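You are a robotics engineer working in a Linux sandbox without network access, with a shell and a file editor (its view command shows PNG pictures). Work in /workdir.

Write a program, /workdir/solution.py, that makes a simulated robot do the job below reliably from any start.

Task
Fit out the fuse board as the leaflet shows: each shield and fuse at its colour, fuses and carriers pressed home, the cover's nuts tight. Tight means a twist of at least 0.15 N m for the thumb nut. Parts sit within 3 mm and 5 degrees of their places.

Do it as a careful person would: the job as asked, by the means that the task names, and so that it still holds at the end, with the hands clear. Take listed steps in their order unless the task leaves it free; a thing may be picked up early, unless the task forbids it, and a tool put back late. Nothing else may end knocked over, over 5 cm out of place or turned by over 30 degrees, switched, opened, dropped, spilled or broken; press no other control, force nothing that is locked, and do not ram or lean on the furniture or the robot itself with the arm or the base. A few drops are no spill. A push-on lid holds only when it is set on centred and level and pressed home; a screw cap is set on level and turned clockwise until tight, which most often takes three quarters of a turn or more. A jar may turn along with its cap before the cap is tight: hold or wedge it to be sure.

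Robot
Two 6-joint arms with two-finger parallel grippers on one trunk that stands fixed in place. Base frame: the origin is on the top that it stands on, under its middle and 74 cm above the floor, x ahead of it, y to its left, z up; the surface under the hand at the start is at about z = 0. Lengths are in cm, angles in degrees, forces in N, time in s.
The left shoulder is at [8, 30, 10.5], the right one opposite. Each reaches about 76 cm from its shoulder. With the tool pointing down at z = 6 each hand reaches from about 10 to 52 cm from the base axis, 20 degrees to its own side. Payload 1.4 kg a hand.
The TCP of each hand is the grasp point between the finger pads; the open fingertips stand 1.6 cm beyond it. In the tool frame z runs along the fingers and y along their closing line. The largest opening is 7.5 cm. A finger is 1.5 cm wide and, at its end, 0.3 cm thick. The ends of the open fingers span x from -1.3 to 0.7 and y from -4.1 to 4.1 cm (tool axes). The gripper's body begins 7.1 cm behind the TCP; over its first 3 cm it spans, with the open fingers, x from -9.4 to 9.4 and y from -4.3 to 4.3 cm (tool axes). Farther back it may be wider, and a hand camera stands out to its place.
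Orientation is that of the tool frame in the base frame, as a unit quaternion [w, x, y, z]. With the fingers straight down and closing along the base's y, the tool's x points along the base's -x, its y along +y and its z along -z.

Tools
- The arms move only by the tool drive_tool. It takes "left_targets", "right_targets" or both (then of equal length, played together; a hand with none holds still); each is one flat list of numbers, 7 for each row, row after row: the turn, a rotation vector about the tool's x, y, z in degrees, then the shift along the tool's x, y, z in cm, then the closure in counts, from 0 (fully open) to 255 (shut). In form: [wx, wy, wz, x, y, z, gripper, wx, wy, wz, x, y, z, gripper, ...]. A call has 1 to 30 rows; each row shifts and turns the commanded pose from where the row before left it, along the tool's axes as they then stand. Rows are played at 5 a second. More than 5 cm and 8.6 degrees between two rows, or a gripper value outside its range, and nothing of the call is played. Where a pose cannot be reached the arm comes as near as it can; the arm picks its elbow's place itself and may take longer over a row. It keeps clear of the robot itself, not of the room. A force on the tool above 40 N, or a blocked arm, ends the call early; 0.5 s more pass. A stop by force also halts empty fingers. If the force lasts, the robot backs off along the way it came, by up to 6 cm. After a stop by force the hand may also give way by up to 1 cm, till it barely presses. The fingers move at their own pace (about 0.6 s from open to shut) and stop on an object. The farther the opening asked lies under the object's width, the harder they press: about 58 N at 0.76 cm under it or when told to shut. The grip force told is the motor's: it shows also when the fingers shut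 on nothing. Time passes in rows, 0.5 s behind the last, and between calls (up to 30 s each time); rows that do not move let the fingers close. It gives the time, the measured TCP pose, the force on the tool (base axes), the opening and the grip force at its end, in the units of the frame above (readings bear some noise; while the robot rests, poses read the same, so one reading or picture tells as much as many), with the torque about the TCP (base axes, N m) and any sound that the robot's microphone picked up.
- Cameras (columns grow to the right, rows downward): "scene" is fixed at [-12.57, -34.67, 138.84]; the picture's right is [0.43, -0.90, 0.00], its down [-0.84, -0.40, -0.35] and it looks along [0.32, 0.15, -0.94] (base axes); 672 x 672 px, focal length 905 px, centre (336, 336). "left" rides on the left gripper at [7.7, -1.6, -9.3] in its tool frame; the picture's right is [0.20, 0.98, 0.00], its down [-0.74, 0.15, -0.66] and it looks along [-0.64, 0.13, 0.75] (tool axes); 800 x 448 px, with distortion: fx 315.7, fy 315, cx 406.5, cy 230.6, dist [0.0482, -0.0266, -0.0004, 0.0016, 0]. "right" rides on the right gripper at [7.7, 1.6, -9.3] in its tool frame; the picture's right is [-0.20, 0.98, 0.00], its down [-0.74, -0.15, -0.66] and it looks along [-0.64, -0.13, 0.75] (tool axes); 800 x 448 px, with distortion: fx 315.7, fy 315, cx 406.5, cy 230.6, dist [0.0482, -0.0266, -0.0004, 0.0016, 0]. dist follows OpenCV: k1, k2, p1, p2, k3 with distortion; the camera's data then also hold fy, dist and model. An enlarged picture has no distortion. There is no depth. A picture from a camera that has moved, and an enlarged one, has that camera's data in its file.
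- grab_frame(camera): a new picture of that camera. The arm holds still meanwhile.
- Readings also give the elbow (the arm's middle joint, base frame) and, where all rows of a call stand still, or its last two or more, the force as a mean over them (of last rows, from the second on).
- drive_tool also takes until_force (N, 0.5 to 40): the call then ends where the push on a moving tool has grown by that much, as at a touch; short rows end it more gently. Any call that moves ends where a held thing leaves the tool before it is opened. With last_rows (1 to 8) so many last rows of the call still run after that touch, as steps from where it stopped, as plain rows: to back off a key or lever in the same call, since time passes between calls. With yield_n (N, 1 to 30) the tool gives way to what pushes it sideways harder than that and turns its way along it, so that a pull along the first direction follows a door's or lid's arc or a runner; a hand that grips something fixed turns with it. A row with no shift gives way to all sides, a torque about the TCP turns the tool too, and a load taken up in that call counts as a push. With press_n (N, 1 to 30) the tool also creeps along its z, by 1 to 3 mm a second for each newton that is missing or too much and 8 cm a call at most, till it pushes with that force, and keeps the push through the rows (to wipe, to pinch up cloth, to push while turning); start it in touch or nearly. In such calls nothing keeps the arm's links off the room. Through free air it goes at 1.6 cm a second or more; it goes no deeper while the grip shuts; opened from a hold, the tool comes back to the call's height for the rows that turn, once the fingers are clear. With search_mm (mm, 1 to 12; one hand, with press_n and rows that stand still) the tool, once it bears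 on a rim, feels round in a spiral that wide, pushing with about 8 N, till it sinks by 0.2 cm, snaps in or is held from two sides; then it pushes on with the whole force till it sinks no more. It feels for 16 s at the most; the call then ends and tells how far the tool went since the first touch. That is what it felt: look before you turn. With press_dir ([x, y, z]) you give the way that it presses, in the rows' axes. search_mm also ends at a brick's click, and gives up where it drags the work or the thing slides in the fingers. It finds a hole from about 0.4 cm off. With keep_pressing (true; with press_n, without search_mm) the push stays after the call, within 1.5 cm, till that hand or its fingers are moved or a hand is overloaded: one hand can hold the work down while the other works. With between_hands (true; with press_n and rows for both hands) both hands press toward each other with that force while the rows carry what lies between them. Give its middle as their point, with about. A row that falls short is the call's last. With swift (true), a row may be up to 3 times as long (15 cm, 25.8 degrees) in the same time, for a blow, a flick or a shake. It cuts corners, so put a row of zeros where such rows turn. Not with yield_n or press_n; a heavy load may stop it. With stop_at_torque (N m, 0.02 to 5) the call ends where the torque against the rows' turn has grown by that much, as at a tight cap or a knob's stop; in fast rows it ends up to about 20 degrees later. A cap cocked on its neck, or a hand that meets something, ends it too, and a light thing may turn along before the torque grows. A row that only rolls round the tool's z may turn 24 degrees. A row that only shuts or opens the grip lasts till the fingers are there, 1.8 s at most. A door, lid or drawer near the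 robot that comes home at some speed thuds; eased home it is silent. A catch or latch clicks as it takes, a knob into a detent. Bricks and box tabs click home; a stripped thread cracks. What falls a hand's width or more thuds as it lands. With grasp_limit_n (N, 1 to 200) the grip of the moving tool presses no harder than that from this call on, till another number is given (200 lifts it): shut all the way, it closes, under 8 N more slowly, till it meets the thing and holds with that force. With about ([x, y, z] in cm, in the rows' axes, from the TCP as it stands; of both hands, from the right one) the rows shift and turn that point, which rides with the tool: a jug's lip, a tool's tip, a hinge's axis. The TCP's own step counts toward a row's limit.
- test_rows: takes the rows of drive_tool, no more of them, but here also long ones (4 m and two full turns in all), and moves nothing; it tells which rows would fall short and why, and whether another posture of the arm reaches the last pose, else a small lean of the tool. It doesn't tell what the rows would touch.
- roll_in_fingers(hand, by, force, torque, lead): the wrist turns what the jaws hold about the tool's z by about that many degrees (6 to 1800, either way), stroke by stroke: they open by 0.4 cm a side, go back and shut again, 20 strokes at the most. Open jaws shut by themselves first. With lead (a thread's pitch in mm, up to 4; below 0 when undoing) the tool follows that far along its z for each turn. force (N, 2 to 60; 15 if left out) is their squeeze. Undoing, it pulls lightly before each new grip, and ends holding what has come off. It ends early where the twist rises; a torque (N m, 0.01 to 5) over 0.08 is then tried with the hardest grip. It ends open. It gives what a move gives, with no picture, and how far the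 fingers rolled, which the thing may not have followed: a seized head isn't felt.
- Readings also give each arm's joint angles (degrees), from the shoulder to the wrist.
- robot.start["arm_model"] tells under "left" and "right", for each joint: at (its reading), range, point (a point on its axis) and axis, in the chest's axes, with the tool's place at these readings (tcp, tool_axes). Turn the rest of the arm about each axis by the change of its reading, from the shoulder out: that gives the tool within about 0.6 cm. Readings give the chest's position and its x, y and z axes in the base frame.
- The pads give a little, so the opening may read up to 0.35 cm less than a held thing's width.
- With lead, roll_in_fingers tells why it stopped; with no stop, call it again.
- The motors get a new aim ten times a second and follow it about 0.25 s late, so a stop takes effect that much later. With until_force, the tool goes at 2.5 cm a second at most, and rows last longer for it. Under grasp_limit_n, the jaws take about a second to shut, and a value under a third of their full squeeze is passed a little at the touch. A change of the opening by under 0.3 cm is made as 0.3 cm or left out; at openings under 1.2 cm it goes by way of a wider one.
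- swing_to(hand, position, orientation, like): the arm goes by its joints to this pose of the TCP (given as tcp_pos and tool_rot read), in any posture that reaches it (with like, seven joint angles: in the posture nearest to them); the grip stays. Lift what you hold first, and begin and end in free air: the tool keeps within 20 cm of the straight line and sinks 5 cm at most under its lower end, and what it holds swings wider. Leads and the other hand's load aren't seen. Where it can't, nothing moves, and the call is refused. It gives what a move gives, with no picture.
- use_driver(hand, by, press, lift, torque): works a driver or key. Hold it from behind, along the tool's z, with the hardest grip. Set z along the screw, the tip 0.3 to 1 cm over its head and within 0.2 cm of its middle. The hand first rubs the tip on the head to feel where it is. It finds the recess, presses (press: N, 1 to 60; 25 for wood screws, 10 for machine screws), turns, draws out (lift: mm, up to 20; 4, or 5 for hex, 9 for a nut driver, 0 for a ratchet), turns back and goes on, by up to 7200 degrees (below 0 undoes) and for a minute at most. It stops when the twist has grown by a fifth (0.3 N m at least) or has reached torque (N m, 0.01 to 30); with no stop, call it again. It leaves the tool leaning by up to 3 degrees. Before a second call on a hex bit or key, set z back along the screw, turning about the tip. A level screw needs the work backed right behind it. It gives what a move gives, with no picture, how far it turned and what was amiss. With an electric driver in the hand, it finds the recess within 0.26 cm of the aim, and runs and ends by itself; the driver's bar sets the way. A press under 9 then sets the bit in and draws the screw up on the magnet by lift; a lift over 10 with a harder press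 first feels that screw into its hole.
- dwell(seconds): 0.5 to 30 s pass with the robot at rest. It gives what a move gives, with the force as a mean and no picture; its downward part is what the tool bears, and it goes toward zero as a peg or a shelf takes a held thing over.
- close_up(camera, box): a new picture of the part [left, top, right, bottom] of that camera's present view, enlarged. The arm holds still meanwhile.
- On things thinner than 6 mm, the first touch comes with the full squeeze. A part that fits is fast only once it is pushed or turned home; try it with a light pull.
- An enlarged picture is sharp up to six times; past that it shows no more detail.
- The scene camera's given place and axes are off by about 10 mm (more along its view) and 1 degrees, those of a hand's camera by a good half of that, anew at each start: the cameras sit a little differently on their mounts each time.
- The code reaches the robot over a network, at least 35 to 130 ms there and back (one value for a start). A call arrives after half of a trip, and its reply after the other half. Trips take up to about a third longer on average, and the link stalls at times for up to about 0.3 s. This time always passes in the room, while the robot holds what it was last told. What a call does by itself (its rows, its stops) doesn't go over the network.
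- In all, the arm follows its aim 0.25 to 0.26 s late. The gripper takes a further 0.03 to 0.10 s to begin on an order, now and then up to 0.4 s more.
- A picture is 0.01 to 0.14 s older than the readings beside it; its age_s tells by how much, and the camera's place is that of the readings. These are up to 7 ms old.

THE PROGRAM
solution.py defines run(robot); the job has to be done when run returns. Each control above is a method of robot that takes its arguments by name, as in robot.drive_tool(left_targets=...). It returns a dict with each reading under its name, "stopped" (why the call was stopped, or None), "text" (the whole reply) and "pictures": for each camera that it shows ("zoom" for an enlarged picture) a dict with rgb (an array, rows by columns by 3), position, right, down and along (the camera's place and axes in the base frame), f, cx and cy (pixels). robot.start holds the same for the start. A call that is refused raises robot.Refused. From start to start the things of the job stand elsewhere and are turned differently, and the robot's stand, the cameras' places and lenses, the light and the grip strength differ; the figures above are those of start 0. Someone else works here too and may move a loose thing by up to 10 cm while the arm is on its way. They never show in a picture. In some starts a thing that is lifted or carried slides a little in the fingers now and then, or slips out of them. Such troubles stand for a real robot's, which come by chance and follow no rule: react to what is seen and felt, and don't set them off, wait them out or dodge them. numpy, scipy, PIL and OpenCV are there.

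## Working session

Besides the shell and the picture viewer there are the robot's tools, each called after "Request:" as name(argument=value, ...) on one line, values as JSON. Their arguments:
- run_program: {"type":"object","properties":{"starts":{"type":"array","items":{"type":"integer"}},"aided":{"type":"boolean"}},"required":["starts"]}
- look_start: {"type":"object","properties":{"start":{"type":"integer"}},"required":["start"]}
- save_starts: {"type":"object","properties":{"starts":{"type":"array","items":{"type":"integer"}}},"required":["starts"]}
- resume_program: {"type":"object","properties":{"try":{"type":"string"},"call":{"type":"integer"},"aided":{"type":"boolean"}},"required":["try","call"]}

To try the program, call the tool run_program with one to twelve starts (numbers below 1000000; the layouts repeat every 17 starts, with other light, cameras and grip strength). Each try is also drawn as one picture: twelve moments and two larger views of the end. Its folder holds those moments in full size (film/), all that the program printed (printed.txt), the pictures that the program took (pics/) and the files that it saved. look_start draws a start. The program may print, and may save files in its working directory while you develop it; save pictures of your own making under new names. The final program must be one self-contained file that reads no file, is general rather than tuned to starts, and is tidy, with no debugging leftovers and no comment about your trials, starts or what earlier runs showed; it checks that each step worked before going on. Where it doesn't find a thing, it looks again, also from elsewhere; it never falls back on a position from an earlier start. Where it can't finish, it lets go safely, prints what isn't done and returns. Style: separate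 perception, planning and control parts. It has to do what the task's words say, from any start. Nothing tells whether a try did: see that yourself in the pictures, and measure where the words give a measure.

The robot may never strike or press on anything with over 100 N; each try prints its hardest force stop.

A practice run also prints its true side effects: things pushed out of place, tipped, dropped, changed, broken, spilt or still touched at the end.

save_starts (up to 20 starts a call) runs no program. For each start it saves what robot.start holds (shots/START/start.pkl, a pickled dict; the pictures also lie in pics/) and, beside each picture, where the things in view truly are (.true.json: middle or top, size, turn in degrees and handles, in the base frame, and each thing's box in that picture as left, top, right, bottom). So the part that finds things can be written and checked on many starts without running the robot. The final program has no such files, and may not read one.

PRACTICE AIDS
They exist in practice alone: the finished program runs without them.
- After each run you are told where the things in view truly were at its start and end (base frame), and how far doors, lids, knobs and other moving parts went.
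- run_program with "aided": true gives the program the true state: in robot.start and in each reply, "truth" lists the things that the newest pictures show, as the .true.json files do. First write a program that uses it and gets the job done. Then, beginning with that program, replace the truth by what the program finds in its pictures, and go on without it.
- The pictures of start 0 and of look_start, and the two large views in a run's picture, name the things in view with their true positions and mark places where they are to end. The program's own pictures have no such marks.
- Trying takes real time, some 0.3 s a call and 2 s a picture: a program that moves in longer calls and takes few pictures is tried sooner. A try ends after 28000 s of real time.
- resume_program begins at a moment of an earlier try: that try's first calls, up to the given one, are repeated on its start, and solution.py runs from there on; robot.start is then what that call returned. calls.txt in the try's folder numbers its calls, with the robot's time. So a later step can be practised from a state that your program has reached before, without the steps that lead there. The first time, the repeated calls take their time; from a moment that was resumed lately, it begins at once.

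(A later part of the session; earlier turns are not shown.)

```bash
cd /workdir && cat src/40_planning.py src/50_control.py
```

```text
# ======================================================================================
# Planning
# ======================================================================================

# A place on the board: the thing's pose when it is home, and how far above that it is lined up.
Seat = namedtuple("Seat", "name kind home entry")
# The tool's pose in the thing's frame, the width between the pads, and how far askew the fingers come at it.
Grip = namedtuple("Grip", "pose width skew cost")
# An arm takes a thing with a grip and opening, and sets it down at a pose.
Move = namedtuple("Move", "arm grip opening goal cost")

TUCKED = np.array([0, -7.6, 89.4, 78.1, 90, 0])
PARKED = np.array([-80, -1.5, 97.5, 79, 90, 0])
TRAVEL_HEIGHT = 6.5
TRAVEL_ROOM = 1.8
NEVER = math.inf


def swung(angle):
    """The parked posture, swung about the arm's foot; 0 is straight ahead and more is inward."""
    return np.r_[angle, PARKED[1:]]


def lookout(arm, azimuth, radius, yaw):
    """A posture high over the table from which the hand's camera looks outward, turned by yaw."""
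    place = arm.kin.foot + turn(Z * azimuth) @ X * radius + Z * 17
    return arm.kin.solve(frame(place, tool_turn(azimuth + yaw, -6)))


def seats():
    """The places on the board, in the order in which the leaflet fills them."""
    slots = list(enumerate(COLOURS))
    return ([Seat(SHIELDS[k].name, SHIELDS[k], frame((slot_x(k), 0, BOARD_TOP + SHIELD_HALF[2])), 3.8) for k, _ in slots]
            + [Seat(FUSES[k].name, FUSES[k], frame((slot_x(k), 0, CLIP_FLOOR + FUSE_SIZES[colour][0])),
                    1.0 + 1.7 * FUSE_SIZES[colour][0]) for k, colour in slots]
            + [Seat(colour + " carrier", CARRIER, frame((slot_x(k), 0, CARRIER_LEVEL)), 3.3) for k, colour in slots]
            + [Seat("cover", COVER, frame((0, 0, COVER_LEVEL)), 5.4)]
            + [Seat(side + " nut", NUT, frame((x, 0, NUT_LEVEL)), 2.0) for side, x in (("left", -STUD_X), ("right", STUD_X))])


def holds(kind):
    """Ways to take a thing: yaw of the closing line, width, the fingertips' level, and whether it suits the board."""
    across, along, height = kind.half
    if kind is NUT:
        return [(yaw, 2 * across, -0.3, True) for yaw in range(0, 180, 20)]
    if kind is COVER:
        return [(0, 1.1, 1.1, True), (90, 4.8, 1.1, True)]
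    if kind.family == "fuse":
        return [(0, 2 * along, -0.2, True), (90, 2 * across, max(0.02 - height, -0.35), False)]
    level = 0.1 if kind is CARRIER else -0.35
    return [(0, 2 * along, level, True), (90, 2 * across, level, False)]


@lru_cache(None)
def grips(kind, fitting):
    """Grips to fit a thing with, or merely to fetch it."""
    found = []
    for yaw, width, level, suits in holds(kind):
        waist = kind.family == "fuse" and not suits
        pitches = range(-85, 86, 5) if waist else [0] if kind is NUT and fitting else range(-45, 46, 5)
        rolls = (0, -12, 12, -24, 24) if waist else [0]
        skews = [0] if fitting or kind is NUT else (0, -10, 10, -20, 20)
        for flip, pitch, roll in itertools.product((0, 180), pitches, rolls) if suits or not fitting else []:
            rotation = tool_turn(yaw + flip, 0, roll) @ turn(Y * pitch)
            lowest = (grid((-0.65, 0.71), [0], [FINGERTIP]) @ rotation.T)[:, 2].min()
            contact = 0 if kind.family == "fuse" else min(level + 0.6, (level + kind.half[2]) / 2)
            axis = rotation[:, 2]
            pose = frame(Z * contact + axis * (level - lowest - contact) / axis[2], rotation)
            found += [Grip(pose, width, skew, 0.08 * abs(roll) + 0.07 * abs(skew) + 0.5 * (not suits)) for skew in skews]
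    return found


def lean_cost(pose):
    lean = 180 - slope(pose)
    return 0.02 * lean + 0.0008 * lean ** 2 if lean < 50 else NEVER


def taking_pose(pose, grip):
    return stepped(pose, (0, 0, 0, 0, 0, grip.skew)) @ grip.pose


def by_the_ends(grip):
    return abs(grip[1, 1]) > 0.7


def levelled(kind, grip):
    """The tool's pose in a thing's frame; a round fuse's frame is rolled so that the tool stands over it."""
    if kind.family != "fuse":
        return grip
    if by_the_ends(grip):
        roll = math.degrees(math.atan2(grip[0, 2], -grip[2, 2]))
    else:
        roll = math.degrees(math.atan(grip[2, 1] / grip[0, 1]))
    return frame(rotation=turn(Y * roll)) @ grip


def turnings(kind, pose):
    """The poses in which a thing looks the same as in the given one."""
    rolls = range(-30, 31, 10) if kind.family == "fuse" else [0]
    return [pose @ frame(rotation=turn(Z * yaw) @ turn(Y * roll))
            for yaw in range(0, 360, 10 if kind is NUT else 180) for roll in rolls]


@lru_cache(None)
def skin(kind):
    """Points on a thing's outside."""
    points = grid(*(np.linspace(-half, half, 2 + int(half / 0.5)) for half in kind.half))
    return points[(np.abs(points) > kind.half - 1e-6).any(1)]


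class Planner:
    """Chooses arms, grips, places to set things down and ways through the air."""

    def __init__(self, world, arms):
        self.world, self.arms = world, arms

    def hard_bodies(self):
        return self.world.fixtures() + POLE + [body for arm in self.arms for body in arm.kin.stand()]

    def soft_bodies(self, but=None):
        """The loose things, without one of them and without the rest if that one lies in it."""
        others = [thing for thing in self.world.known() if thing is not but]
        return [body for thing in others for body in thing.bodies()
                if not (thing.kind is REST and but is not None and body.depths(but.place[None])[0] < 0.3)]

    @staticmethod
    def reach_cost(arm, *poses):
        cost, joints = 0, None
        for pose in poses:
            joints = arm.kin.solve(pose, joints)
            margin = arm.kin.margin(joints)
            if margin < 4:
                return NEVER
            cost = max(cost, 0.012 * max(0, 16 - margin) ** 2)
        return cost

    @staticmethod
    def room_cost(arm, pose, opening, hard, soft):
        """How awkward it is for the hand to be at a pose, and to come down to it."""
        fingers, body = carry(pose, finger_points(round(opening, 1))), carry(pose, arm.body)
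        fingers = np.vstack([fingers, fingers[::3] + Z * 0.8, fingers[1::3] + Z * 1.8])
        room = min(body[:, 2].min() - 0.6, clearance(body, hard + soft) - 0.4, clearance(fingers, hard))
        if room < 0.15:
            return NEVER
        return 2 * max(0, 1.2 - room) + 8 * max(0, 0.5 - clearance(fingers, soft, 1.0))

    def takes(self, arm, thing, grip, hard, soft):
        """The cost of taking a thing with a grip, and the opening to come at it with."""
        pose = taking_pose(thing.pose, grip)
        cost = self.reach_cost(arm, pose, raised(pose, 2.2))
        if cost == NEVER:
            return NEVER, WIDEST
        needed = grip.width / math.cos(math.radians(grip.skew)) + 0.03 * abs(grip.skew)
        options = [(min(needed + play, WIDEST), extra) for play, extra in ((1.6, 0), (1.0, 0.4), (0.6, 1.2))]
        return min((cost + extra + self.room_cost(arm, pose, opening, hard, soft), opening) for opening, extra in options)

    def seating(self, arm, seat, grip, width, hard):
        """The cost of bringing a thing home that is held with the tool at grip, and its pose there."""
        options = []
        if seat.kind.family in ("shield", "fuse", "carrier") and not by_the_ends(grip):
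            return NEVER, None
        for home in turnings(seat.kind, self.world.board @ seat.home):
            pose = home @ levelled(seat.kind, grip)
            strokes = [stepped(pose, (0, 0, 0, 0, 0, yaw)) for yaw in (-25, 25) if seat.kind is NUT]
            cost = lean_cost(pose) + self.reach_cost(arm, pose, raised(pose, seat.entry + 0.3), *strokes)
            if cost < NEVER and seat.kind.family not in ("fuse", "nut"):
                cost += 0.3 * self.room_cost(arm, raised(pose, 0.8), width + 0.6, hard, [])
            options.append((cost, home))
        return min(options, key=lambda option: option[0])

    def direct(self, thing, seat, limit=9.0):
        """The best move that takes a thing straight to its seat, or None."""
        best, hard, soft = None, self.hard_bodies(), self.soft_bodies(thing)
        for cost, grip in self.ranked(thing, True):
            for arm in self.arms:
                if cost < limit and (arm, thing) not in self.world.barred:
                    taking, opening = self.takes(arm, thing, grip, hard, soft)
                    if cost + taking < limit:
                        seating, home = self.seating(arm, seat, grip.pose, grip.width, hard)
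                        if cost + taking + seating < limit:
                            limit = cost + taking + seating
                            best = Move(arm, grip, opening, home, limit)
        return best

    @staticmethod
    def ranked(thing, fitting):
        options = [(grip.cost + lean_cost(thing.pose @ grip.pose), grip) for grip in grips(thing.kind, fitting)]
        return sorted((option for option in options if option[0] < NEVER), key=lambda option: option[0])

    def fetches(self, thing):
        """For each arm that can take a thing at all, the best way to do so."""
        moves, hard, soft = [], self.hard_bodies(), self.soft_bodies(thing)
        for arm in self.arms:
            best, limit = None, 30.0
            for cost, grip in self.ranked(thing, False) if norm(thing.place - arm.kin.foot) < 70 else []:
                if cost < limit and (arm, thing) not in self.world.barred:
                    taking, opening = self.takes(arm, thing, grip, hard, soft)
                    if cost + taking < limit:
                        limit = cost + taking
                        best = Move(arm, grip, opening, None, limit)
            moves += [best] if best else []
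        return sorted(moves, key=lambda move: move.cost)

    def choose(self, things, seat):
        """The thing to take next, and how: straight to its seat if that can be done, else to lay it elsewhere."""
        for plan in (lambda thing: [self.direct(thing, seat)] if seat else [], self.fetches):
            options = [(thing, move) for thing in things for move in plan(thing) if move]
            if options:
                return min(options, key=lambda option: option[1].cost + 12 * max(0, 0.8 - option[0].score))
        self.world.barred.clear()
        raise Setback("no hand can take the %s" % things[0].kind.name)

    def still_good(self, thing, move):
        """Whether a move is about as good as it was, now that more is known."""
        cost = self.takes(move.arm, thing, move.grip, self.hard_bodies(), self.soft_bodies(thing))[0]
        return cost + lean_cost(thing.pose @ move.grip.pose) < move.cost + 1.0

    def free_spots(self, thing):
        """Bare places on the table, the roomiest and handiest first."""
        bodies = self.hard_bodies() + [body for other in self.world.known() if other is not thing for body in other.bodies()]
        span = [other.place[1] for other in self.world.things if other.score > 0] + [-30, 30]
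        spots = grid(np.arange(12, 47, 2.0), np.arange(min(span), max(span), 2.0), [0.4])
        room = np.min([body.depths(spots) for body in bodies], axis=0) - thing.kind.half[:2].max()
        return spots[room > 0.8], np.maximum(0, 4 - room[room > 0.8]) ** 2 * 0.25

    def setting_down(self, arm, thing, grip, width, seat):
        """The cost and pose of the best place to lay a held thing so that it can be taken to its seat from there."""
        spots, costs = self.free_spots(thing)
        placer = min(self.arms, key=lambda each: norm(carry(self.world.board, seat.home[:3, 3]) - each.kin.foot))
        for each in (arm, placer):
            costs = costs + 0.012 * (np.linalg.norm(spots - each.kin.foot, axis=1) - 28) ** 2
        hard, soft, best, chosen = self.hard_bodies(), self.soft_bodies(thing), (NEVER, None), []
        grip = levelled(thing.kind, grip)
        for spot, spot_cost in sorted(zip(spots, costs), key=lambda pair: pair[1]):
            if spot_cost > best[0] - 1.5 or len(chosen) > (5 if best[1] is not None else 30):
                break
            if all(norm(spot - other) > 3.5 for other in chosen):
                chosen.append(spot)
                options = []
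                for yaw in range(0, 360, 20):
                    pose = upright((*spot[:2], thing.kind.height), yaw)
                    pose = pose if lean_cost(pose @ grip) < NEVER else pose @ frame(rotation=thing.tilt)
                    cost = spot_cost + self.reach_cost(arm, pose @ grip, raised(pose @ grip, 3))
                    if cost < best[0]:
                        options.append((cost + self.room_cost(arm, pose @ grip, width + 0.8, hard, soft), pose))
                for cost, pose in sorted(options, key=lambda option: option[0]):
                    if cost < best[0]:
                        onward = self.direct(thing.moved_to(upright(pose[:3, 3], bearing(pose[:3, 0]))), seat,
                                             min(9.0, best[0] - cost))
                        best = (cost + onward.cost, pose) if onward else best
        return best

    @staticmethod
    def backed_off(arm, pose, distance):
        """The posture that is a distance above a pose or, where the arm is too short for that, toward its foot."""
        inward = unit((arm.kin.foot - pose[:3, 3]) * (1, 1, 0))
        for lean, back in ((0, 0), (0, 0.4), (1, 0), (1, 0.4), (2, 0), (2, 0.4), (1, 0.9), (2, 0.9), (3, 0.9), (2, 1.5)):
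            rotation = turn(np.cross(Z, inward) * lean * distance) @ pose[:3, :3]
            posture = arm.kin.solve(frame(pose[:3, 3] + (Z + inward * back) * distance, rotation))
            if arm.kin.margin(posture) > 4:
                return posture
        return None

    def ways_out(self, arm, posture):
        """Ever longer lists of postures that lead from a posture up into free air."""
        ways, pose = [[posture]], arm.kin.pose(posture)
        for distance in (2.5, 6, 11):
            higher = self.backed_off(arm, pose, distance)
            if higher is not None:
                ways.append(ways[-1] + [higher])
        return ways + [ways[-1] + [np.r_[posture[0], TUCKED[1:5], posture[5]]]]

    def route(self, arm, goal):
        """Postures that lead to a goal, well clear of everything except where it begins and ends."""
        points, bodies = arm.points(), self.hard_bodies() + self.soft_bodies()
        bodies += [body for other in self.arms if other is not arm for body in other.kin.links(other.posture) + other.blocks()]

        def measure(posture):
            pose = arm.kin.pose(posture)
            placed = carry(pose, points)
            return pose[:3, 3], placed[:, 2].min(), clearance(placed, bodies)

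        ends = [measure(arm.posture), measure(goal)]

        @lru_cache(None)
        def passable(first, second):
            for posture in np.linspace(first, second, 2 + int(np.abs(np.subtract(first, second)).max() / 2.5)):
                place, height, room = measure(posture)
                away = [(norm(place - end), end_height, end_room) for end, end_height, end_room in ends]
                if (height < min([TRAVEL_HEIGHT] + [low - 0.3 + 0.45 * distance for distance, low, _ in away])
                        or room < min([TRAVEL_ROOM] + [tight - 0.35 + 0.12 * distance for distance, _, tight in away])):
                    return False
            return True

        paths = [out + back[::-1] for out in self.ways_out(arm, arm.posture) for back in self.ways_out(arm, goal)]
        for path in sorted(paths, key=len):
            if all(passable(tuple(first), tuple(second)) for first, second in zip(path, path[1:])):
                return path[1:]
        raise Setback("no clear way for the %s arm" % arm.side)

# ======================================================================================
# Control
# ======================================================================================

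class Arm:
    """Moves one arm in true coordinates, making up for its joints' errors, friction and softness."""

    def __init__(self, robot, side, calibration):
        self.robot, self.side, self.calibration = robot, side, calibration
        self.kin = Kinematics(robot.start, side)
        self.lag = {way: np.array([0.2, 0.45, 0.5, 0.45, 0.25, 0.35]) for way in (-1, 1)}
        self.heading = np.zeros(6)
        self.closure, self.held, self.hold = 0, None, None
        self.read(robot.start)
        self.nominal_mount = inverse(self.kin.pose(self.joints)) @ camera_pose(robot.start["pictures"][side])
        self.mount, self.body = self.nominal_mount, body_points(self.nominal_mount[:3, 3])
        self.aim, self.push, self.in_step = self.joints, np.zeros(6), False

    def read(self, reply):
        """Takes the joint angles from a reply, sharpened by the pose that it tells."""
        joints = np.array(reply[self.side + "_joint angles"])[JOINTS]
        pose, jacobian = self.kin.jacobian(joints)
        told = Rotation.from_quat(np.roll(reply[self.side + "_tool_rot"], -1)).as_matrix()
        error = np.r_[reply[self.side + "_tcp_pos"] - pose[:3, 3], turn_of(told @ pose[:3, :3].T)]
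        weighted = jacobian.T / np.repeat([0.008, 0.04], 3) ** 2
        self.joints = joints + np.linalg.solve(weighted @ jacobian + np.eye(6) / 0.03 ** 2, weighted @ error)
        self.opening = reply[self.side + "_grip_width"]
        self.force = np.array(reply.get(self.side + "_mean force", reply[self.side + "_ft_force"]))

    def bend(self, joints, heading):
        return self.calibration.bend(self.side, self.kin, joints, heading)

    @property
    def posture(self):
        return self.joints + self.bend(self.joints, self.heading)

    @property
    def tool(self):
        return self.kin.pose(self.posture)

    def rows(self, start, aims, pace):
        """drive_tool's rows through some joint aims, at most pace cm and 7.5 degrees apart."""
        rows = []
        for first, second in zip([start] + aims, aims):
            for count in itertools.count(1 + int(np.abs(second - first).max() / 7.5)):
                poses = [self.kin.pose(joints) for joints in np.linspace(first, second, count + 1)]
                steps = [step_between(*pair) for pair in zip(poses, poses[1:])]
                if all(norm(step[:3]) <= pace and norm(step[3:]) <= 7.5 for step in steps):
                    break
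            rows += [[*step[3:].tolist(), *step[:3].tolist(), self.closure] for step in steps]
        return rows

    def drive(self, aims, pace=3.5, rest=1, **options):
        """Plays joint aims and then rests for some rows."""
        rows = self.rows(self.aim + self.push, aims, pace) + [[0] * 6 + [self.closure]] * rest
        for first in range(0, len(rows), 30):
            targets = [value for row in rows[first:first + 30] for value in row]
            reply = self.robot.drive_tool(**{self.side + "_targets": targets}, **options)
            self.read(reply)
            if reply["stopped"] or "out of reach" in reply["text"]:
                self.aim, self.push, self.in_step = self.joints, np.zeros(6), False
                raise Setback("the %s arm stopped: %s" % (self.side, reply["stopped"] or "out of reach"))

    def get_in_step(self):
        """Gives the arm an absolute aim where it stands, so that its aim is known again."""
        pose = self.kin.pose(self.joints)
        orientation = np.roll(Rotation.from_matrix(pose[:3, :3]).as_quat(), 1)
        try:
            reply = self.robot.swing_to(hand=self.side, position=pose[:3, 3].tolist(), orientation=orientation.tolist(),
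                                        like=np.insert(self.joints, 2, 0).tolist())
        except self.robot.Refused:
            return
        self.aim, self.push, self.in_step = self.joints, np.zeros(6), not reply["stopped"]
        self.read(reply)

    def follow(self, path, pace=3.5, rest=1, **options):
        """Goes through true postures. Each joint that has to move is led by as much as it trails."""
        aims, aim, last, heading = [], self.aim, self.posture, self.heading
        for posture in path:
            moving = np.abs(posture - last) > 0.035
            heading = np.where(moving, np.sign(posture - last), heading)
            lead = np.where(heading > 0, self.lag[1], -self.lag[-1])
            aim = np.where(moving, posture - self.bend(posture, heading) + lead, aim)
            aim = np.clip(aim, self.kin.limits[:, 0] + 0.3, self.kin.limits[:, 1] - 0.3)
            last = np.where(moving, posture, last)
            aims.append(aim)
        self.heading = heading
        self.drive(aims, pace, rest, **options)
        self.aim, self.push = aim, np.zeros(6)

    def line(self, pose, spacing):
        start, posture, path = self.tool, self.posture, []
        step = step_between(start, pose)
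        count = max(1, math.ceil(max(norm(step[:3]) / spacing, norm(step[3:]) / 6)))
        for share in np.arange(1, count + 1) / count:
            posture = self.kin.solve(stepped(start, step * share), posture)
            if posture is None:
                raise Setback("the %s arm can't reach along a line" % self.side)
            path.append(posture)
        return path

    def glide(self, pose, pace=1.0, rest=1):
        """Goes straight to a pose, pace cm in a row."""
        self.follow(self.line(pose, pace), max(3 * pace, 1.5), rest)

    def learn_lag(self, before):
        """Notes how far the joints that were last led in free air came to rest behind their aims."""
        for joint in np.flatnonzero(np.abs(self.aim - before) > 1e-6):
            way = int(self.heading[joint])
            trail = np.clip(way * (self.aim[joint] - self.joints[joint]), 0, 1.3)
            self.lag[way][joint] += 0.7 * (trail - self.lag[way][joint])

    def settle(self, pose, tolerance=0.05, tries=3):
        """Creeps onto a nearby pose in free air."""
        for _ in range(tries):
            miss = step_between(self.tool, pose)
            if norm(miss[:3]) < tolerance and norm(miss[3:]) < 15 * tolerance:
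                return
            before = self.aim
            self.glide(pose)
            self.learn_lag(before)

    def lower(self, pose, stride=0.4):
        """Sinks straight to a pose, unless something holds the tool up. Tells how far above the pose it stays."""
        height = self.tool[2, 3] - pose[2, 3]
        for level in np.linspace(height, 0, 2 + int(abs(height) / stride))[1:]:
            self.glide(raised(pose, level), 0.4)
            if self.tool[2, 3] - pose[2, 3] - level > 0.3:
                break
        return self.tool[2, 3] - pose[2, 3]

    def press(self, force, steps=3, rest=2):
        """Leans on what the tool touches with a force (base axes), by bending the joints' springs."""
        jacobian = self.kin.jacobian(self.joints)[1][:3]
        push = np.degrees(jacobian.T @ force / 100) / STIFFNESS
        self.drive([self.aim + self.push + (push - self.push) * (k + 1) / steps for k in range(steps)], 3.5, rest)
        self.push = push

    def open_to(self, width):
        self.closure = float(np.clip(255 * (1 - width / WIDEST), 0, 255))
        self.drive([], rest=2)

    def shut(self, squeeze):
        self.closure = 255
        self.drive([], rest=3, grasp_limit_n=squeeze)

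    def blocks(self):
        tool = self.tool
        return [solid.at(tool) for solid in hand_solids(round(self.opening, 2))]

    def load(self):
        return [solid.at(self.tool @ self.hold) for solid in self.held.kind.solids] if self.held else []

    def points(self):
        """Points on the hand and on what it holds, in the tool frame."""
        load = [carry(self.hold, skin(self.held.kind))] if self.held else []
        return np.vstack([self.body, finger_points(round(self.opening, 1))] + load)

    def look(self, zoom=1.0, at=None):
        """A view from the hand's camera, enlarged round a point."""
        lens = self.robot.start["pictures"][self.side]
        size, centre = np.array(lens["rgb"].shape[1::-1]), np.array([lens["cx"], lens["cy"]])
        if at is not None:
            ray = carry(inverse(self.tool @ self.mount), at)
            centre = centre + lens["f"] * ray[:2] / max(ray[2], 1)
        half = size / 2 / zoom
        centre = np.clip(centre, half, size - half)
        picture = self.robot.close_up(camera=self.side, box=np.r_[centre - half, centre + half].tolist())["pictures"]["zoom"]
        view = View(picture["rgb"], picture["f"], (picture["cx"], picture["cy"]), camera_pose(picture))
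        self.update(view)
        return view

    def update(self, *views):
        """Puts views that were taken at the present posture where the calibration now has them."""
        for view in views:
            view.pose, view.blocks = self.tool @ self.mount, self.blocks()

    def learn(self, views, seen, height=None):
        learnt = self.calibration.learn(self.side, self.kin, self.joints, self.heading, seen, height)
        self.update(*views)
        return learnt
```

```bash
cd /workdir && cat src/60_job.py src/36_world.py src/38_scout.py
```

```text
# ======================================================================================
# The job
# ======================================================================================

SQUEEZE = 40
READY = 2.2
ATTEMPTS = 10


class Job:
    """Goes through the leaflet's steps, checks each one, and tries again where one goes wrong."""

    def __init__(self, robot):
        self.robot, calibration = robot, Calibration()
        self.arms = [Arm(robot, side, calibration) for side in ("left", "right")]
        self.world = World(calibration)
        self.scout = Scout(robot, self.world, self.arms)
        self.planner = Planner(self.world, self.arms)

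    @property
    def holder(self):
        return next((arm for arm in self.arms if arm.held), None)

    def go(self, arm, goal):
        if np.abs(arm.posture - goal).max() > 1.5:
            for posture in self.planner.route(arm, goal):
                arm.follow([posture], 2.5 if arm.held else 3.5)

    def travel(self, arm, goal):
        """Parks the other arm, then takes this one to a posture."""
        if goal is None:
            raise Setback("the %s arm doesn't reach that far" % arm.side)
        for other in self.arms:
            if other is not arm and np.abs(other.posture - PARKED).max() > 10:
                self.go(other, PARKED)
        self.go(arm, goal)

    # Finding things

    def survey(self):
        for arm in self.arms:
            arm.get_in_step()
            arm.follow([swung(0), PARKED], rest=2)
            self.scout.fingers(arm)
        views = [self.scout.overview()]
        for arm in self.arms:
            arm.follow([swung(35)])
        views.append(self.scout.overview())
        found = max((found for view in views for found in detect(Plan(view, 3.5), BOARD, [])), key=lambda each: each.score)
        self.world.calibration.set_board(found.pose)
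        for arm in self.arms:
            arm.follow([PARKED])
            arm.open_to(WIDEST)
        for arm in sorted(self.arms, key=lambda each: norm(found.pose[:3, 3] - each.kin.foot)):
            towards = self.world.board[:3, 3] - arm.kin.foot
            for aside, yaw, doubt in ((0, 0, 4), (-20, 40, 1.5), (20, -40, 1.5)):
                arm.follow([lookout(arm, bearing(towards) + aside, np.clip(norm(towards) - 8, 18, 25), yaw)], rest=2)
                self.scout.board(arm, doubt=doubt)
            arm.follow([PARKED])
        self.scout.align(views, found.pose)
        self.world.leaflet = max((find_leaflet(view, self.world.board) for view in views), key=lambda each: each.score).pose
        for view in views:
            self.world.observe(view)

    def searches(self, near):
        """Looks for loose things from one place after another, beginning round a place where one was."""
        for arm in self.arms:
            if near is not None and norm(arm.tool[:3, 3] - near) < 25:
                self.scout.everything(arm)
                yield
        for angle in (-80, 35):
            for arm in self.arms:
                self.go(arm, swung(angle))
            self.world.observe(self.scout.overview())
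            yield
        for arm in sorted(self.arms, key=lambda each: -each.kin.foot[1] if near is None else norm(each.kin.foot - near)):
            for azimuth, radius, yaw in ((65, 19, -85), (5, 19, -85), (-50, 22, 0), (-65, 19, 85), (-5, 19, 85), (50, 22, 0), (0, 22, 0)):
                self.travel(arm, lookout(arm, azimuth, radius, yaw))
                self.scout.everything(arm)
                yield

    def find(self, kind):
        """The loose things of a kind; searches if none is known."""
        lost = self.world.loose(kind)
        searches = self.searches(lost[0].place if lost else None)
        while not any(thing.score > 0.2 for thing in self.world.loose(kind)):
            if next(searches, "done"):
                raise Setback("the %s can't be found" % kind.name)
        return [thing for thing in self.world.loose(kind) if thing.score > 0.2]

    # Taking things and laying them down

    def fetch(self, seat):
        """Takes a thing for a seat, or first the fuse that lies on it."""
        thing, move = self.planner.choose(self.find(seat.kind), seat)
        for lap in range(4):
            arm = move.arm
            self.travel(arm, self.planner.backed_off(arm, taking_pose(thing.pose, move.grip), 6.5))
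            arm.open_to(move.opening)
            expected = thing.place
            self.scout.surroundings(arm, thing.place, thing.kind.half.max() + 6)
            if not self.scout.thing(arm, thing, 1.5):
                thing.score = 0
                raise Setback("the %s isn't where it was" % thing.kind.name)
            burden = self.world.burden(thing)
            if burden:
                thing, move = self.planner.choose([burden], None)
            elif lap < 2 and not self.planner.still_good(thing, move):
                thing, move = self.planner.choose([thing], seat if thing.kind is seat.kind else None)
            elif norm(thing.place - expected) < 2.5:
                return self.take(thing, move)

    def take(self, thing, move):
        arm = move.arm
        for _ in range(4):
            ready = raised(taking_pose(thing.pose, move.grip), READY)
            if norm(step_between(arm.tool, ready)[:3]) < 0.25:
                break
            arm.glide(ready, 1.5)
            if not self.scout.thing(arm, thing, 0.8):
                thing.score = 0
                raise Setback("the %s has gone" % thing.kind.name)
        pose = taking_pose(thing.pose, move.grip)
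        arm.glide(pose, 0.7)
        arm.settle(pose, 0.07, 2)
        hold = inverse(arm.tool) @ stepped(thing.pose, (0, 0, 0, 0, 0, move.grip.skew))
        arm.shut(SQUEEZE)
        if not -0.4 < arm.opening - move.grip.width < 0.3 + 0.06 * abs(move.grip.skew):
            arm.open_to(move.opening)
            arm.glide(ready)
            raise Setback("the fingers didn't shut on the %s as they should" % thing.kind.name)
        arm.held, arm.hold, thing.held = thing, hold, True
        arm.glide(ready, 0.6)
        if not self.scout.held(arm, move.grip.skew):
            raise Setback("the %s doesn't show in the hand" % thing.kind.name)

    def let_go(self, arm, play, lift):
        thing, pose = arm.held, arm.tool @ arm.hold
        arm.open_to(arm.opening + play)
        thing.take(Fit(pose, None, 0.9))
        arm.held, thing.held = None, False
        arm.glide(raised(arm.tool, lift), 0.7)
        return thing

    def lay_down(self, arm):
        """Lays the held thing on a bare place from which it can be taken to its seat."""
        thing = arm.held
        seat = next(seat for seat in seats() if seat.kind is thing.kind and seat.name not in self.world.filled)
        for _ in range(3):
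            cost, pose = self.planner.setting_down(arm, thing, inverse(arm.hold), arm.opening, seat)
            if pose is None:
                raise Setback("there is no place to lay the %s" % thing.kind.name)
            self.travel(arm, self.planner.backed_off(arm, pose @ levelled(thing.kind, inverse(arm.hold)), 6.5))
            self.scout.surroundings(arm, pose[:3, 3], thing.kind.half.max() + 5)
            if clearance(carry(pose, skin(thing.kind)), self.planner.soft_bodies()) > 0.5:
                break
        self.scout.held(arm)
        pose = pose @ levelled(thing.kind, inverse(arm.hold))
        pose = raised(pose, -carry(pose, arm.points())[:, 2].min())
        arm.glide(raised(pose, 1.2), 1.2)
        arm.lower(raised(pose, -0.8))
        self.let_go(arm, 1.0, READY)

    # Fitting things

    def line_up(self, arm, seat, home, height):
        for lap in range(4):
            board = self.scout.board(arm, seat.home[:3, 3])
            self.scout.held(arm)
            pose = board @ home @ levelled(seat.kind, inverse(arm.hold))
            miss = step_between(arm.tool, raised(pose, height))
            if norm(miss[:3]) < 0.1:
                break
            arm.settle(raised(pose, height))
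        return pose

    def bring(self, arm, seat):
        grip = inverse(arm.hold)
        cost, home = self.planner.seating(arm, seat, grip, arm.opening, self.planner.hard_bodies())
        if cost == NEVER:
            return None
        self.travel(arm, arm.kin.solve(raised(home @ levelled(seat.kind, grip), seat.entry + 0.6)))
        return inverse(self.world.board) @ home

    def recover(self):
        """Gets the arms back under control, and notes a thing that has left the hand."""
        for arm in self.arms:
            if not arm.in_step:
                arm.get_in_step()
            if arm.held and (arm.opening < 0.25 or not self.scout.held(arm)):
                self.let_go(arm, 1.0, 0).score = 0

    def ready(self, seat):
        """Goes on till a thing for the seat hangs over it; gives the arm and the thing's pose on the board."""
        for _ in range(ATTEMPTS):
            try:
                arm = self.holder
                if arm is None:
                    self.fetch(seat)
                    arm = self.holder
                if arm is not None:
                    home = self.bring(arm, seat) if arm.held.kind is seat.kind else None
                    if home is not None:
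                        return arm, home
                    self.lay_down(arm)
            except Setback as setback:
                print(setback)
                self.recover()
        raise Setback("gave up")

def straightened(kind, pose):
    """A pose with the turn that the thing's symmetry leaves free chosen so that its z points up."""
    place, rotation = pose[:3, 3], pose[:3, :3]
    if kind.family == "fuse":
        across = unit(np.cross(rotation[:, 1], Z))
        return frame(place, np.column_stack([across, rotation[:, 1], np.cross(across, rotation[:, 1])]))
    if kind.family == "shield" and rotation[2, 2] < 0:
        return stepped(pose, (0, 0, 0, 0, 180, 0))
    return pose


def slope(pose):
    return math.degrees(math.acos(np.clip(pose[2, 2], -1, 1)))


def grounded(kind, found, view, doubt):
    """A fit that is moved along its line of sight onto the table, if its height may be that far off."""
    pose = straightened(kind, found.pose)
    if slope(pose) < (10 if kind.family == "fuse" else 6):
        pose = upright(pose[:3, 3], bearing(pose[:3, 0]))
    height = kind.half @ np.abs(pose[2, :3])
    if abs(pose[2, 3] - height) < doubt:
        pose = frame(view.ground(view.pixels(pose[:3, 3]), height), pose[:3, :3])
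    return found._replace(pose=pose)


class Thing:
    """A loose thing. Its score tells how well its place is borne out; at 0 it has to be found again."""

    def __init__(self, kind, found):
        self.kind, self.home, self.held = kind, None, False
        self.take(found)

    def take(self, found):
        self.pose, self.score = straightened(self.kind, found.pose), found.score

    @property
    def place(self):
        return self.pose[:3, 3]

    @property
    def tilt(self):
        return turn(Z * -bearing(self.pose[:3, 0])) @ self.pose[:3, :3]

    def bodies(self):
        return [solid.at(self.pose) for solid in self.kind.solids]

    def moved_to(self, pose):
        return Thing(self.kind, Fit(pose, None, 1.0))


class World:
    """What is known about the board, the leaflet and the loose things."""

    def __init__(self, calibration):
        self.calibration, self.leaflet, self.things = calibration, None, []
        self.filled, self.barred = {}, set()

    @property
    def board(self):
        return self.calibration.board

    def loose(self, kind=None):
        return [thing for thing in self.things if thing.home is None and not thing.held and kind in (None, thing.kind)]

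    def fitted(self):
        return [thing for thing in self.things if thing.home is not None]

    def missing(self, kind):
        return kind.count - sum(thing.kind is kind and thing.score > 0 for thing in self.things)

    def fitted_bodies(self, board=None):
        board = self.board if board is None else board
        return [solid.at(board @ thing.home) for thing in self.fitted() for solid in thing.kind.solids]

    def fixtures(self):
        """The bodies that stay where they are."""
        bodies = BOARD.shape.bodies(self.board) + self.fitted_bodies()
        return bodies + (LEAFLET.shape.bodies(self.leaflet) if self.leaflet is not None else [])

    def known(self, kind=None):
        return [thing for thing in self.loose(kind) if thing.score > 0]

    def burden(self, thing):
        """A fuse that lies on top of a thing, or None."""
        for other in self.known():
            if other.kind.family == "fuse" and thing.kind.family != "fuse" and other.place[2] > thing.place[2]:
                if (np.abs(carry(inverse(thing.pose), other.place)[:2]) < thing.kind.half[:2] + 0.2).all():
                    return other
        return None

    def observe(self, view, around=None, radius=None, kinds=LOOSE):
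        """Finds the loose things in a view, or within radius of a place, and brings their poses up to date."""
        plan, blocks, taken = Plan(view, 0.9, around, radius), self.fixtures(), {}
        for kind in kinds:
            if self.loose(kind) or self.missing(kind):
                same = taken.setdefault(kind.colour, [])
                fits = detect(plan, kind, blocks, same + taken.get("cream", []) * (kind.colour == "white"))
                self.merge(kind, [grounded(kind, found, view, 0.035 * view.eye[2]) for found in fits], plan, blocks)
                same += [Solid.box(-kind.half - 0.2, kind.half + 0.2).at(found.pose) for found in fits]

    def merge(self, kind, fits, plan, blocks):
        known = self.loose(kind)
        while known and fits:
            thing, index = min(itertools.product(known, range(len(fits))),
                               key=lambda pair: norm(pair[0].place - fits[pair[1]].pose[:3, 3]))
            if norm(thing.place - fits[index].pose[:3, 3]) > 4.5:
                break
            found = fits.pop(index)
            if found.score > thing.score - 0.15:
                thing.take(found)
            known.remove(thing)
        for thing in known:
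            if plan.covers(thing.place, kind.half.max() + 1.5, blocks):
                thing.score = min(thing.score, 0.2)
        for found in fits:
            weakest = min(known, key=lambda thing: thing.score, default=None)
            if sum(thing.kind is kind for thing in self.things) < kind.count:
                self.things.append(Thing(kind, found))
            elif weakest is not None and (weakest.score < found.score - 0.1 or kind.count == 1 and found.score > 0.85):
                weakest.take(found)
                known.remove(weakest)

NEARLY_KNOWN = spread_of(0.6, 0.6, 0.6, 2, 2, 2)
IN_HAND = spread_of(0.4, 0.4, 0.4, 6, 6, 6)


def zoom_for(arm, place, size):
    """The enlargement at which something size cm across fills most of the hand camera's picture."""
    return float(np.clip(1.1 * norm(place - (arm.tool @ arm.mount)[:3, 3]) / size, 1, 4.5))


class Scout:
    """Takes the pictures, and keeps the world and the calibration in line with them."""

    def __init__(self, robot, world, arms):
        self.robot, self.world, self.arms = robot, world, arms
        self.scene_pose = camera_pose(robot.start["pictures"]["scene"])

    def overview(self):
        """A sharp picture from the scene camera."""
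        whole = self.robot.grab_frame(camera="scene")["pictures"]["scene"]
        part = whole["rgb"].shape[0] // 3
        view = stitch(whole, [[self.robot.close_up(camera="scene", box=[x, y, x + part, y + part])["pictures"]["zoom"]
                               for x in range(0, 3 * part, part)] for y in range(0, 3 * part, part)])
        view.pose = self.scene_pose
        view.blocks = POLE + [body for arm in self.arms
                              for body in arm.kin.stand() + arm.kin.links(arm.posture) + arm.blocks()]
        return view

    def align(self, views, seen):
        """Corrects the scene camera's pose by the board, which its views show at seen."""
        board = self.world.board
        found = fit(views, BOARD.shape, board, camera_doubt(self.scene_pose, board, 1.5), 0.3, start=seen)
        self.scene_pose = board @ inverse(found.pose) @ self.scene_pose
        for view in views:
            view.pose = self.scene_pose

    def fingers(self, arm):
        """Measures how the hand's camera sits, by the fingers at three openings."""
        shots = []
        for width, zoom in ((WIDEST, 1.0), (4.5, 1.6), (2.0, 2.5)):
            arm.open_to(width)
            shots.append((arm.look(zoom, carry(arm.tool, -Z)), round(arm.opening, 2)))
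        mount, score = find_mount(shots, arm.nominal_mount)
        if score > 0.6:
            arm.mount = mount
        return score > 0.6

    @staticmethod
    def learn(arm, views, found, height=None):
        """Lets the calibration learn from a fit, and gives the fit's pose as it then stands."""
        relative = inverse(views[0].pose) @ found.pose
        arm.learn(views, found, height)
        return views[0].pose @ relative

    def board(self, arm, spot=None, doubt=1.0):
        """The board's pose as the arm sees it from where it is, the sharpest round a spot on the board."""
        guess = self.world.board
        views = [arm.look(zoom_for(arm, guess[:3, 3], 26), guess[:3, 3])]
        if spot is not None:
            place = carry(guess, spot)
            views.append(arm.look(zoom_for(arm, place, 9), place))
        blocks = self.world.fitted_bodies() + arm.load()
        found = fit(views, BOARD.shape, guess, NEARLY_KNOWN * doubt ** 2, 0.3, blocks)
        if found.score < 0.55 or doubt > 1:
            poses = [stepped(guess, (0, 0, z * doubt, 0, 0, yaw * doubt)) for z in (-0.5, 0, 0.5) for yaw in (-1.5, 0, 1.5)]
            other = locate(views, BOARD.shape, poses, 1.5 * doubt, NEARLY_KNOWN * doubt ** 2, blocks, 4, 0.2)
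            found = max(found, other, key=lambda each: each.score)
        if found.score < 0.4:
            raise Setback("the board doesn't show where it should")
        return self.learn(arm, views, found)

    def thing(self, arm, thing, radius):
        """Measures a loose thing that lies within radius of its known place. Tells whether it is there."""
        kind, search = thing.kind, SEARCHES[thing.kind.family]
        view = arm.look(zoom_for(arm, thing.place, 2 * (kind.half.max() + radius)), thing.place)
        blocks = self.world.fixtures()
        poses = [stepped(thing.pose, (0, 0, 0, 0, 0, yaw)) for yaw in ((0,) if kind is NUT else (0, -6, 6))]
        spread = ANY_SLOPE if kind.family == "fuse" else ROUGHLY_FLAT
        found = locate([view], kind.shape, poses, radius, spread, blocks, 3, min(search.grain, 0.12))
        if found.score < search.enough:
            return False
        if kind.depth_doubt == 0 and slope(found.pose) < 8 and abs(found.pose[2, 3] - kind.height) < 1.5:
            found = found._replace(pose=self.learn(arm, [view], found, kind.height))
        thing.take(grounded(kind, found, view, kind.depth_doubt))
        return True

    def surroundings(self, arm, place, radius):
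        """Looks for loose things within radius of a place."""
        self.world.observe(arm.look(zoom_for(arm, place, 1.6 * radius), place), place, radius)

    def everything(self, arm):
        """Looks for loose things in all that the hand's camera shows, quarter by quarter."""
        for across, down in itertools.product((-0.6, 0.6), (-0.35, 0.35)):
            view = arm.look(1.7, carry(arm.tool @ arm.mount, np.array([across, down, 1]) * 20))
            self.world.observe(view, view.eye, 40)

    def held(self, arm, skew=0):
        """Measures how the thing in the hand sits. Tells whether it shows there."""
        kind, tool = arm.held.kind, arm.tool
        guess = tool @ arm.hold
        view = arm.look(zoom_for(arm, guess[:3, 3], 2 * kind.half.max() + 1), guess[:3, 3])
        poses = [stepped(guess, (0, 0, 0, 0, 0, -share * skew)) for share in ((0, 0.5, 1) if skew else (0,))]
        found = max((fit([view], kind.shape, pose, IN_HAND, reach) for pose in poses for reach in (0.12, 0.3)),
                    key=lambda each: each.score)
        if found.score < 0.8:
            poses = [tool @ frame(rotation=turn(Y * pitch)) @ arm.hold for pitch in range(-40, 41, 8)]
            other = locate([view], kind.shape, poses, 1.5, IN_HAND, (), 3, 0.08, tool[:3, 1])
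            found = other if other.score > found.score + 0.1 else found
        if found.score > 0.4:
            level = inverse(guess)
            eye, place = carry(level, [view.eye, found.pose[:3, 3]])
            along = np.clip(place[2], -kind.depth_doubt, kind.depth_doubt) / max(eye[2] - place[2], 3)
            arm.hold = inverse(tool) @ shifted(found.pose, (found.pose[:3, 3] - view.eye) * along)
        return found.score > 0.4
```

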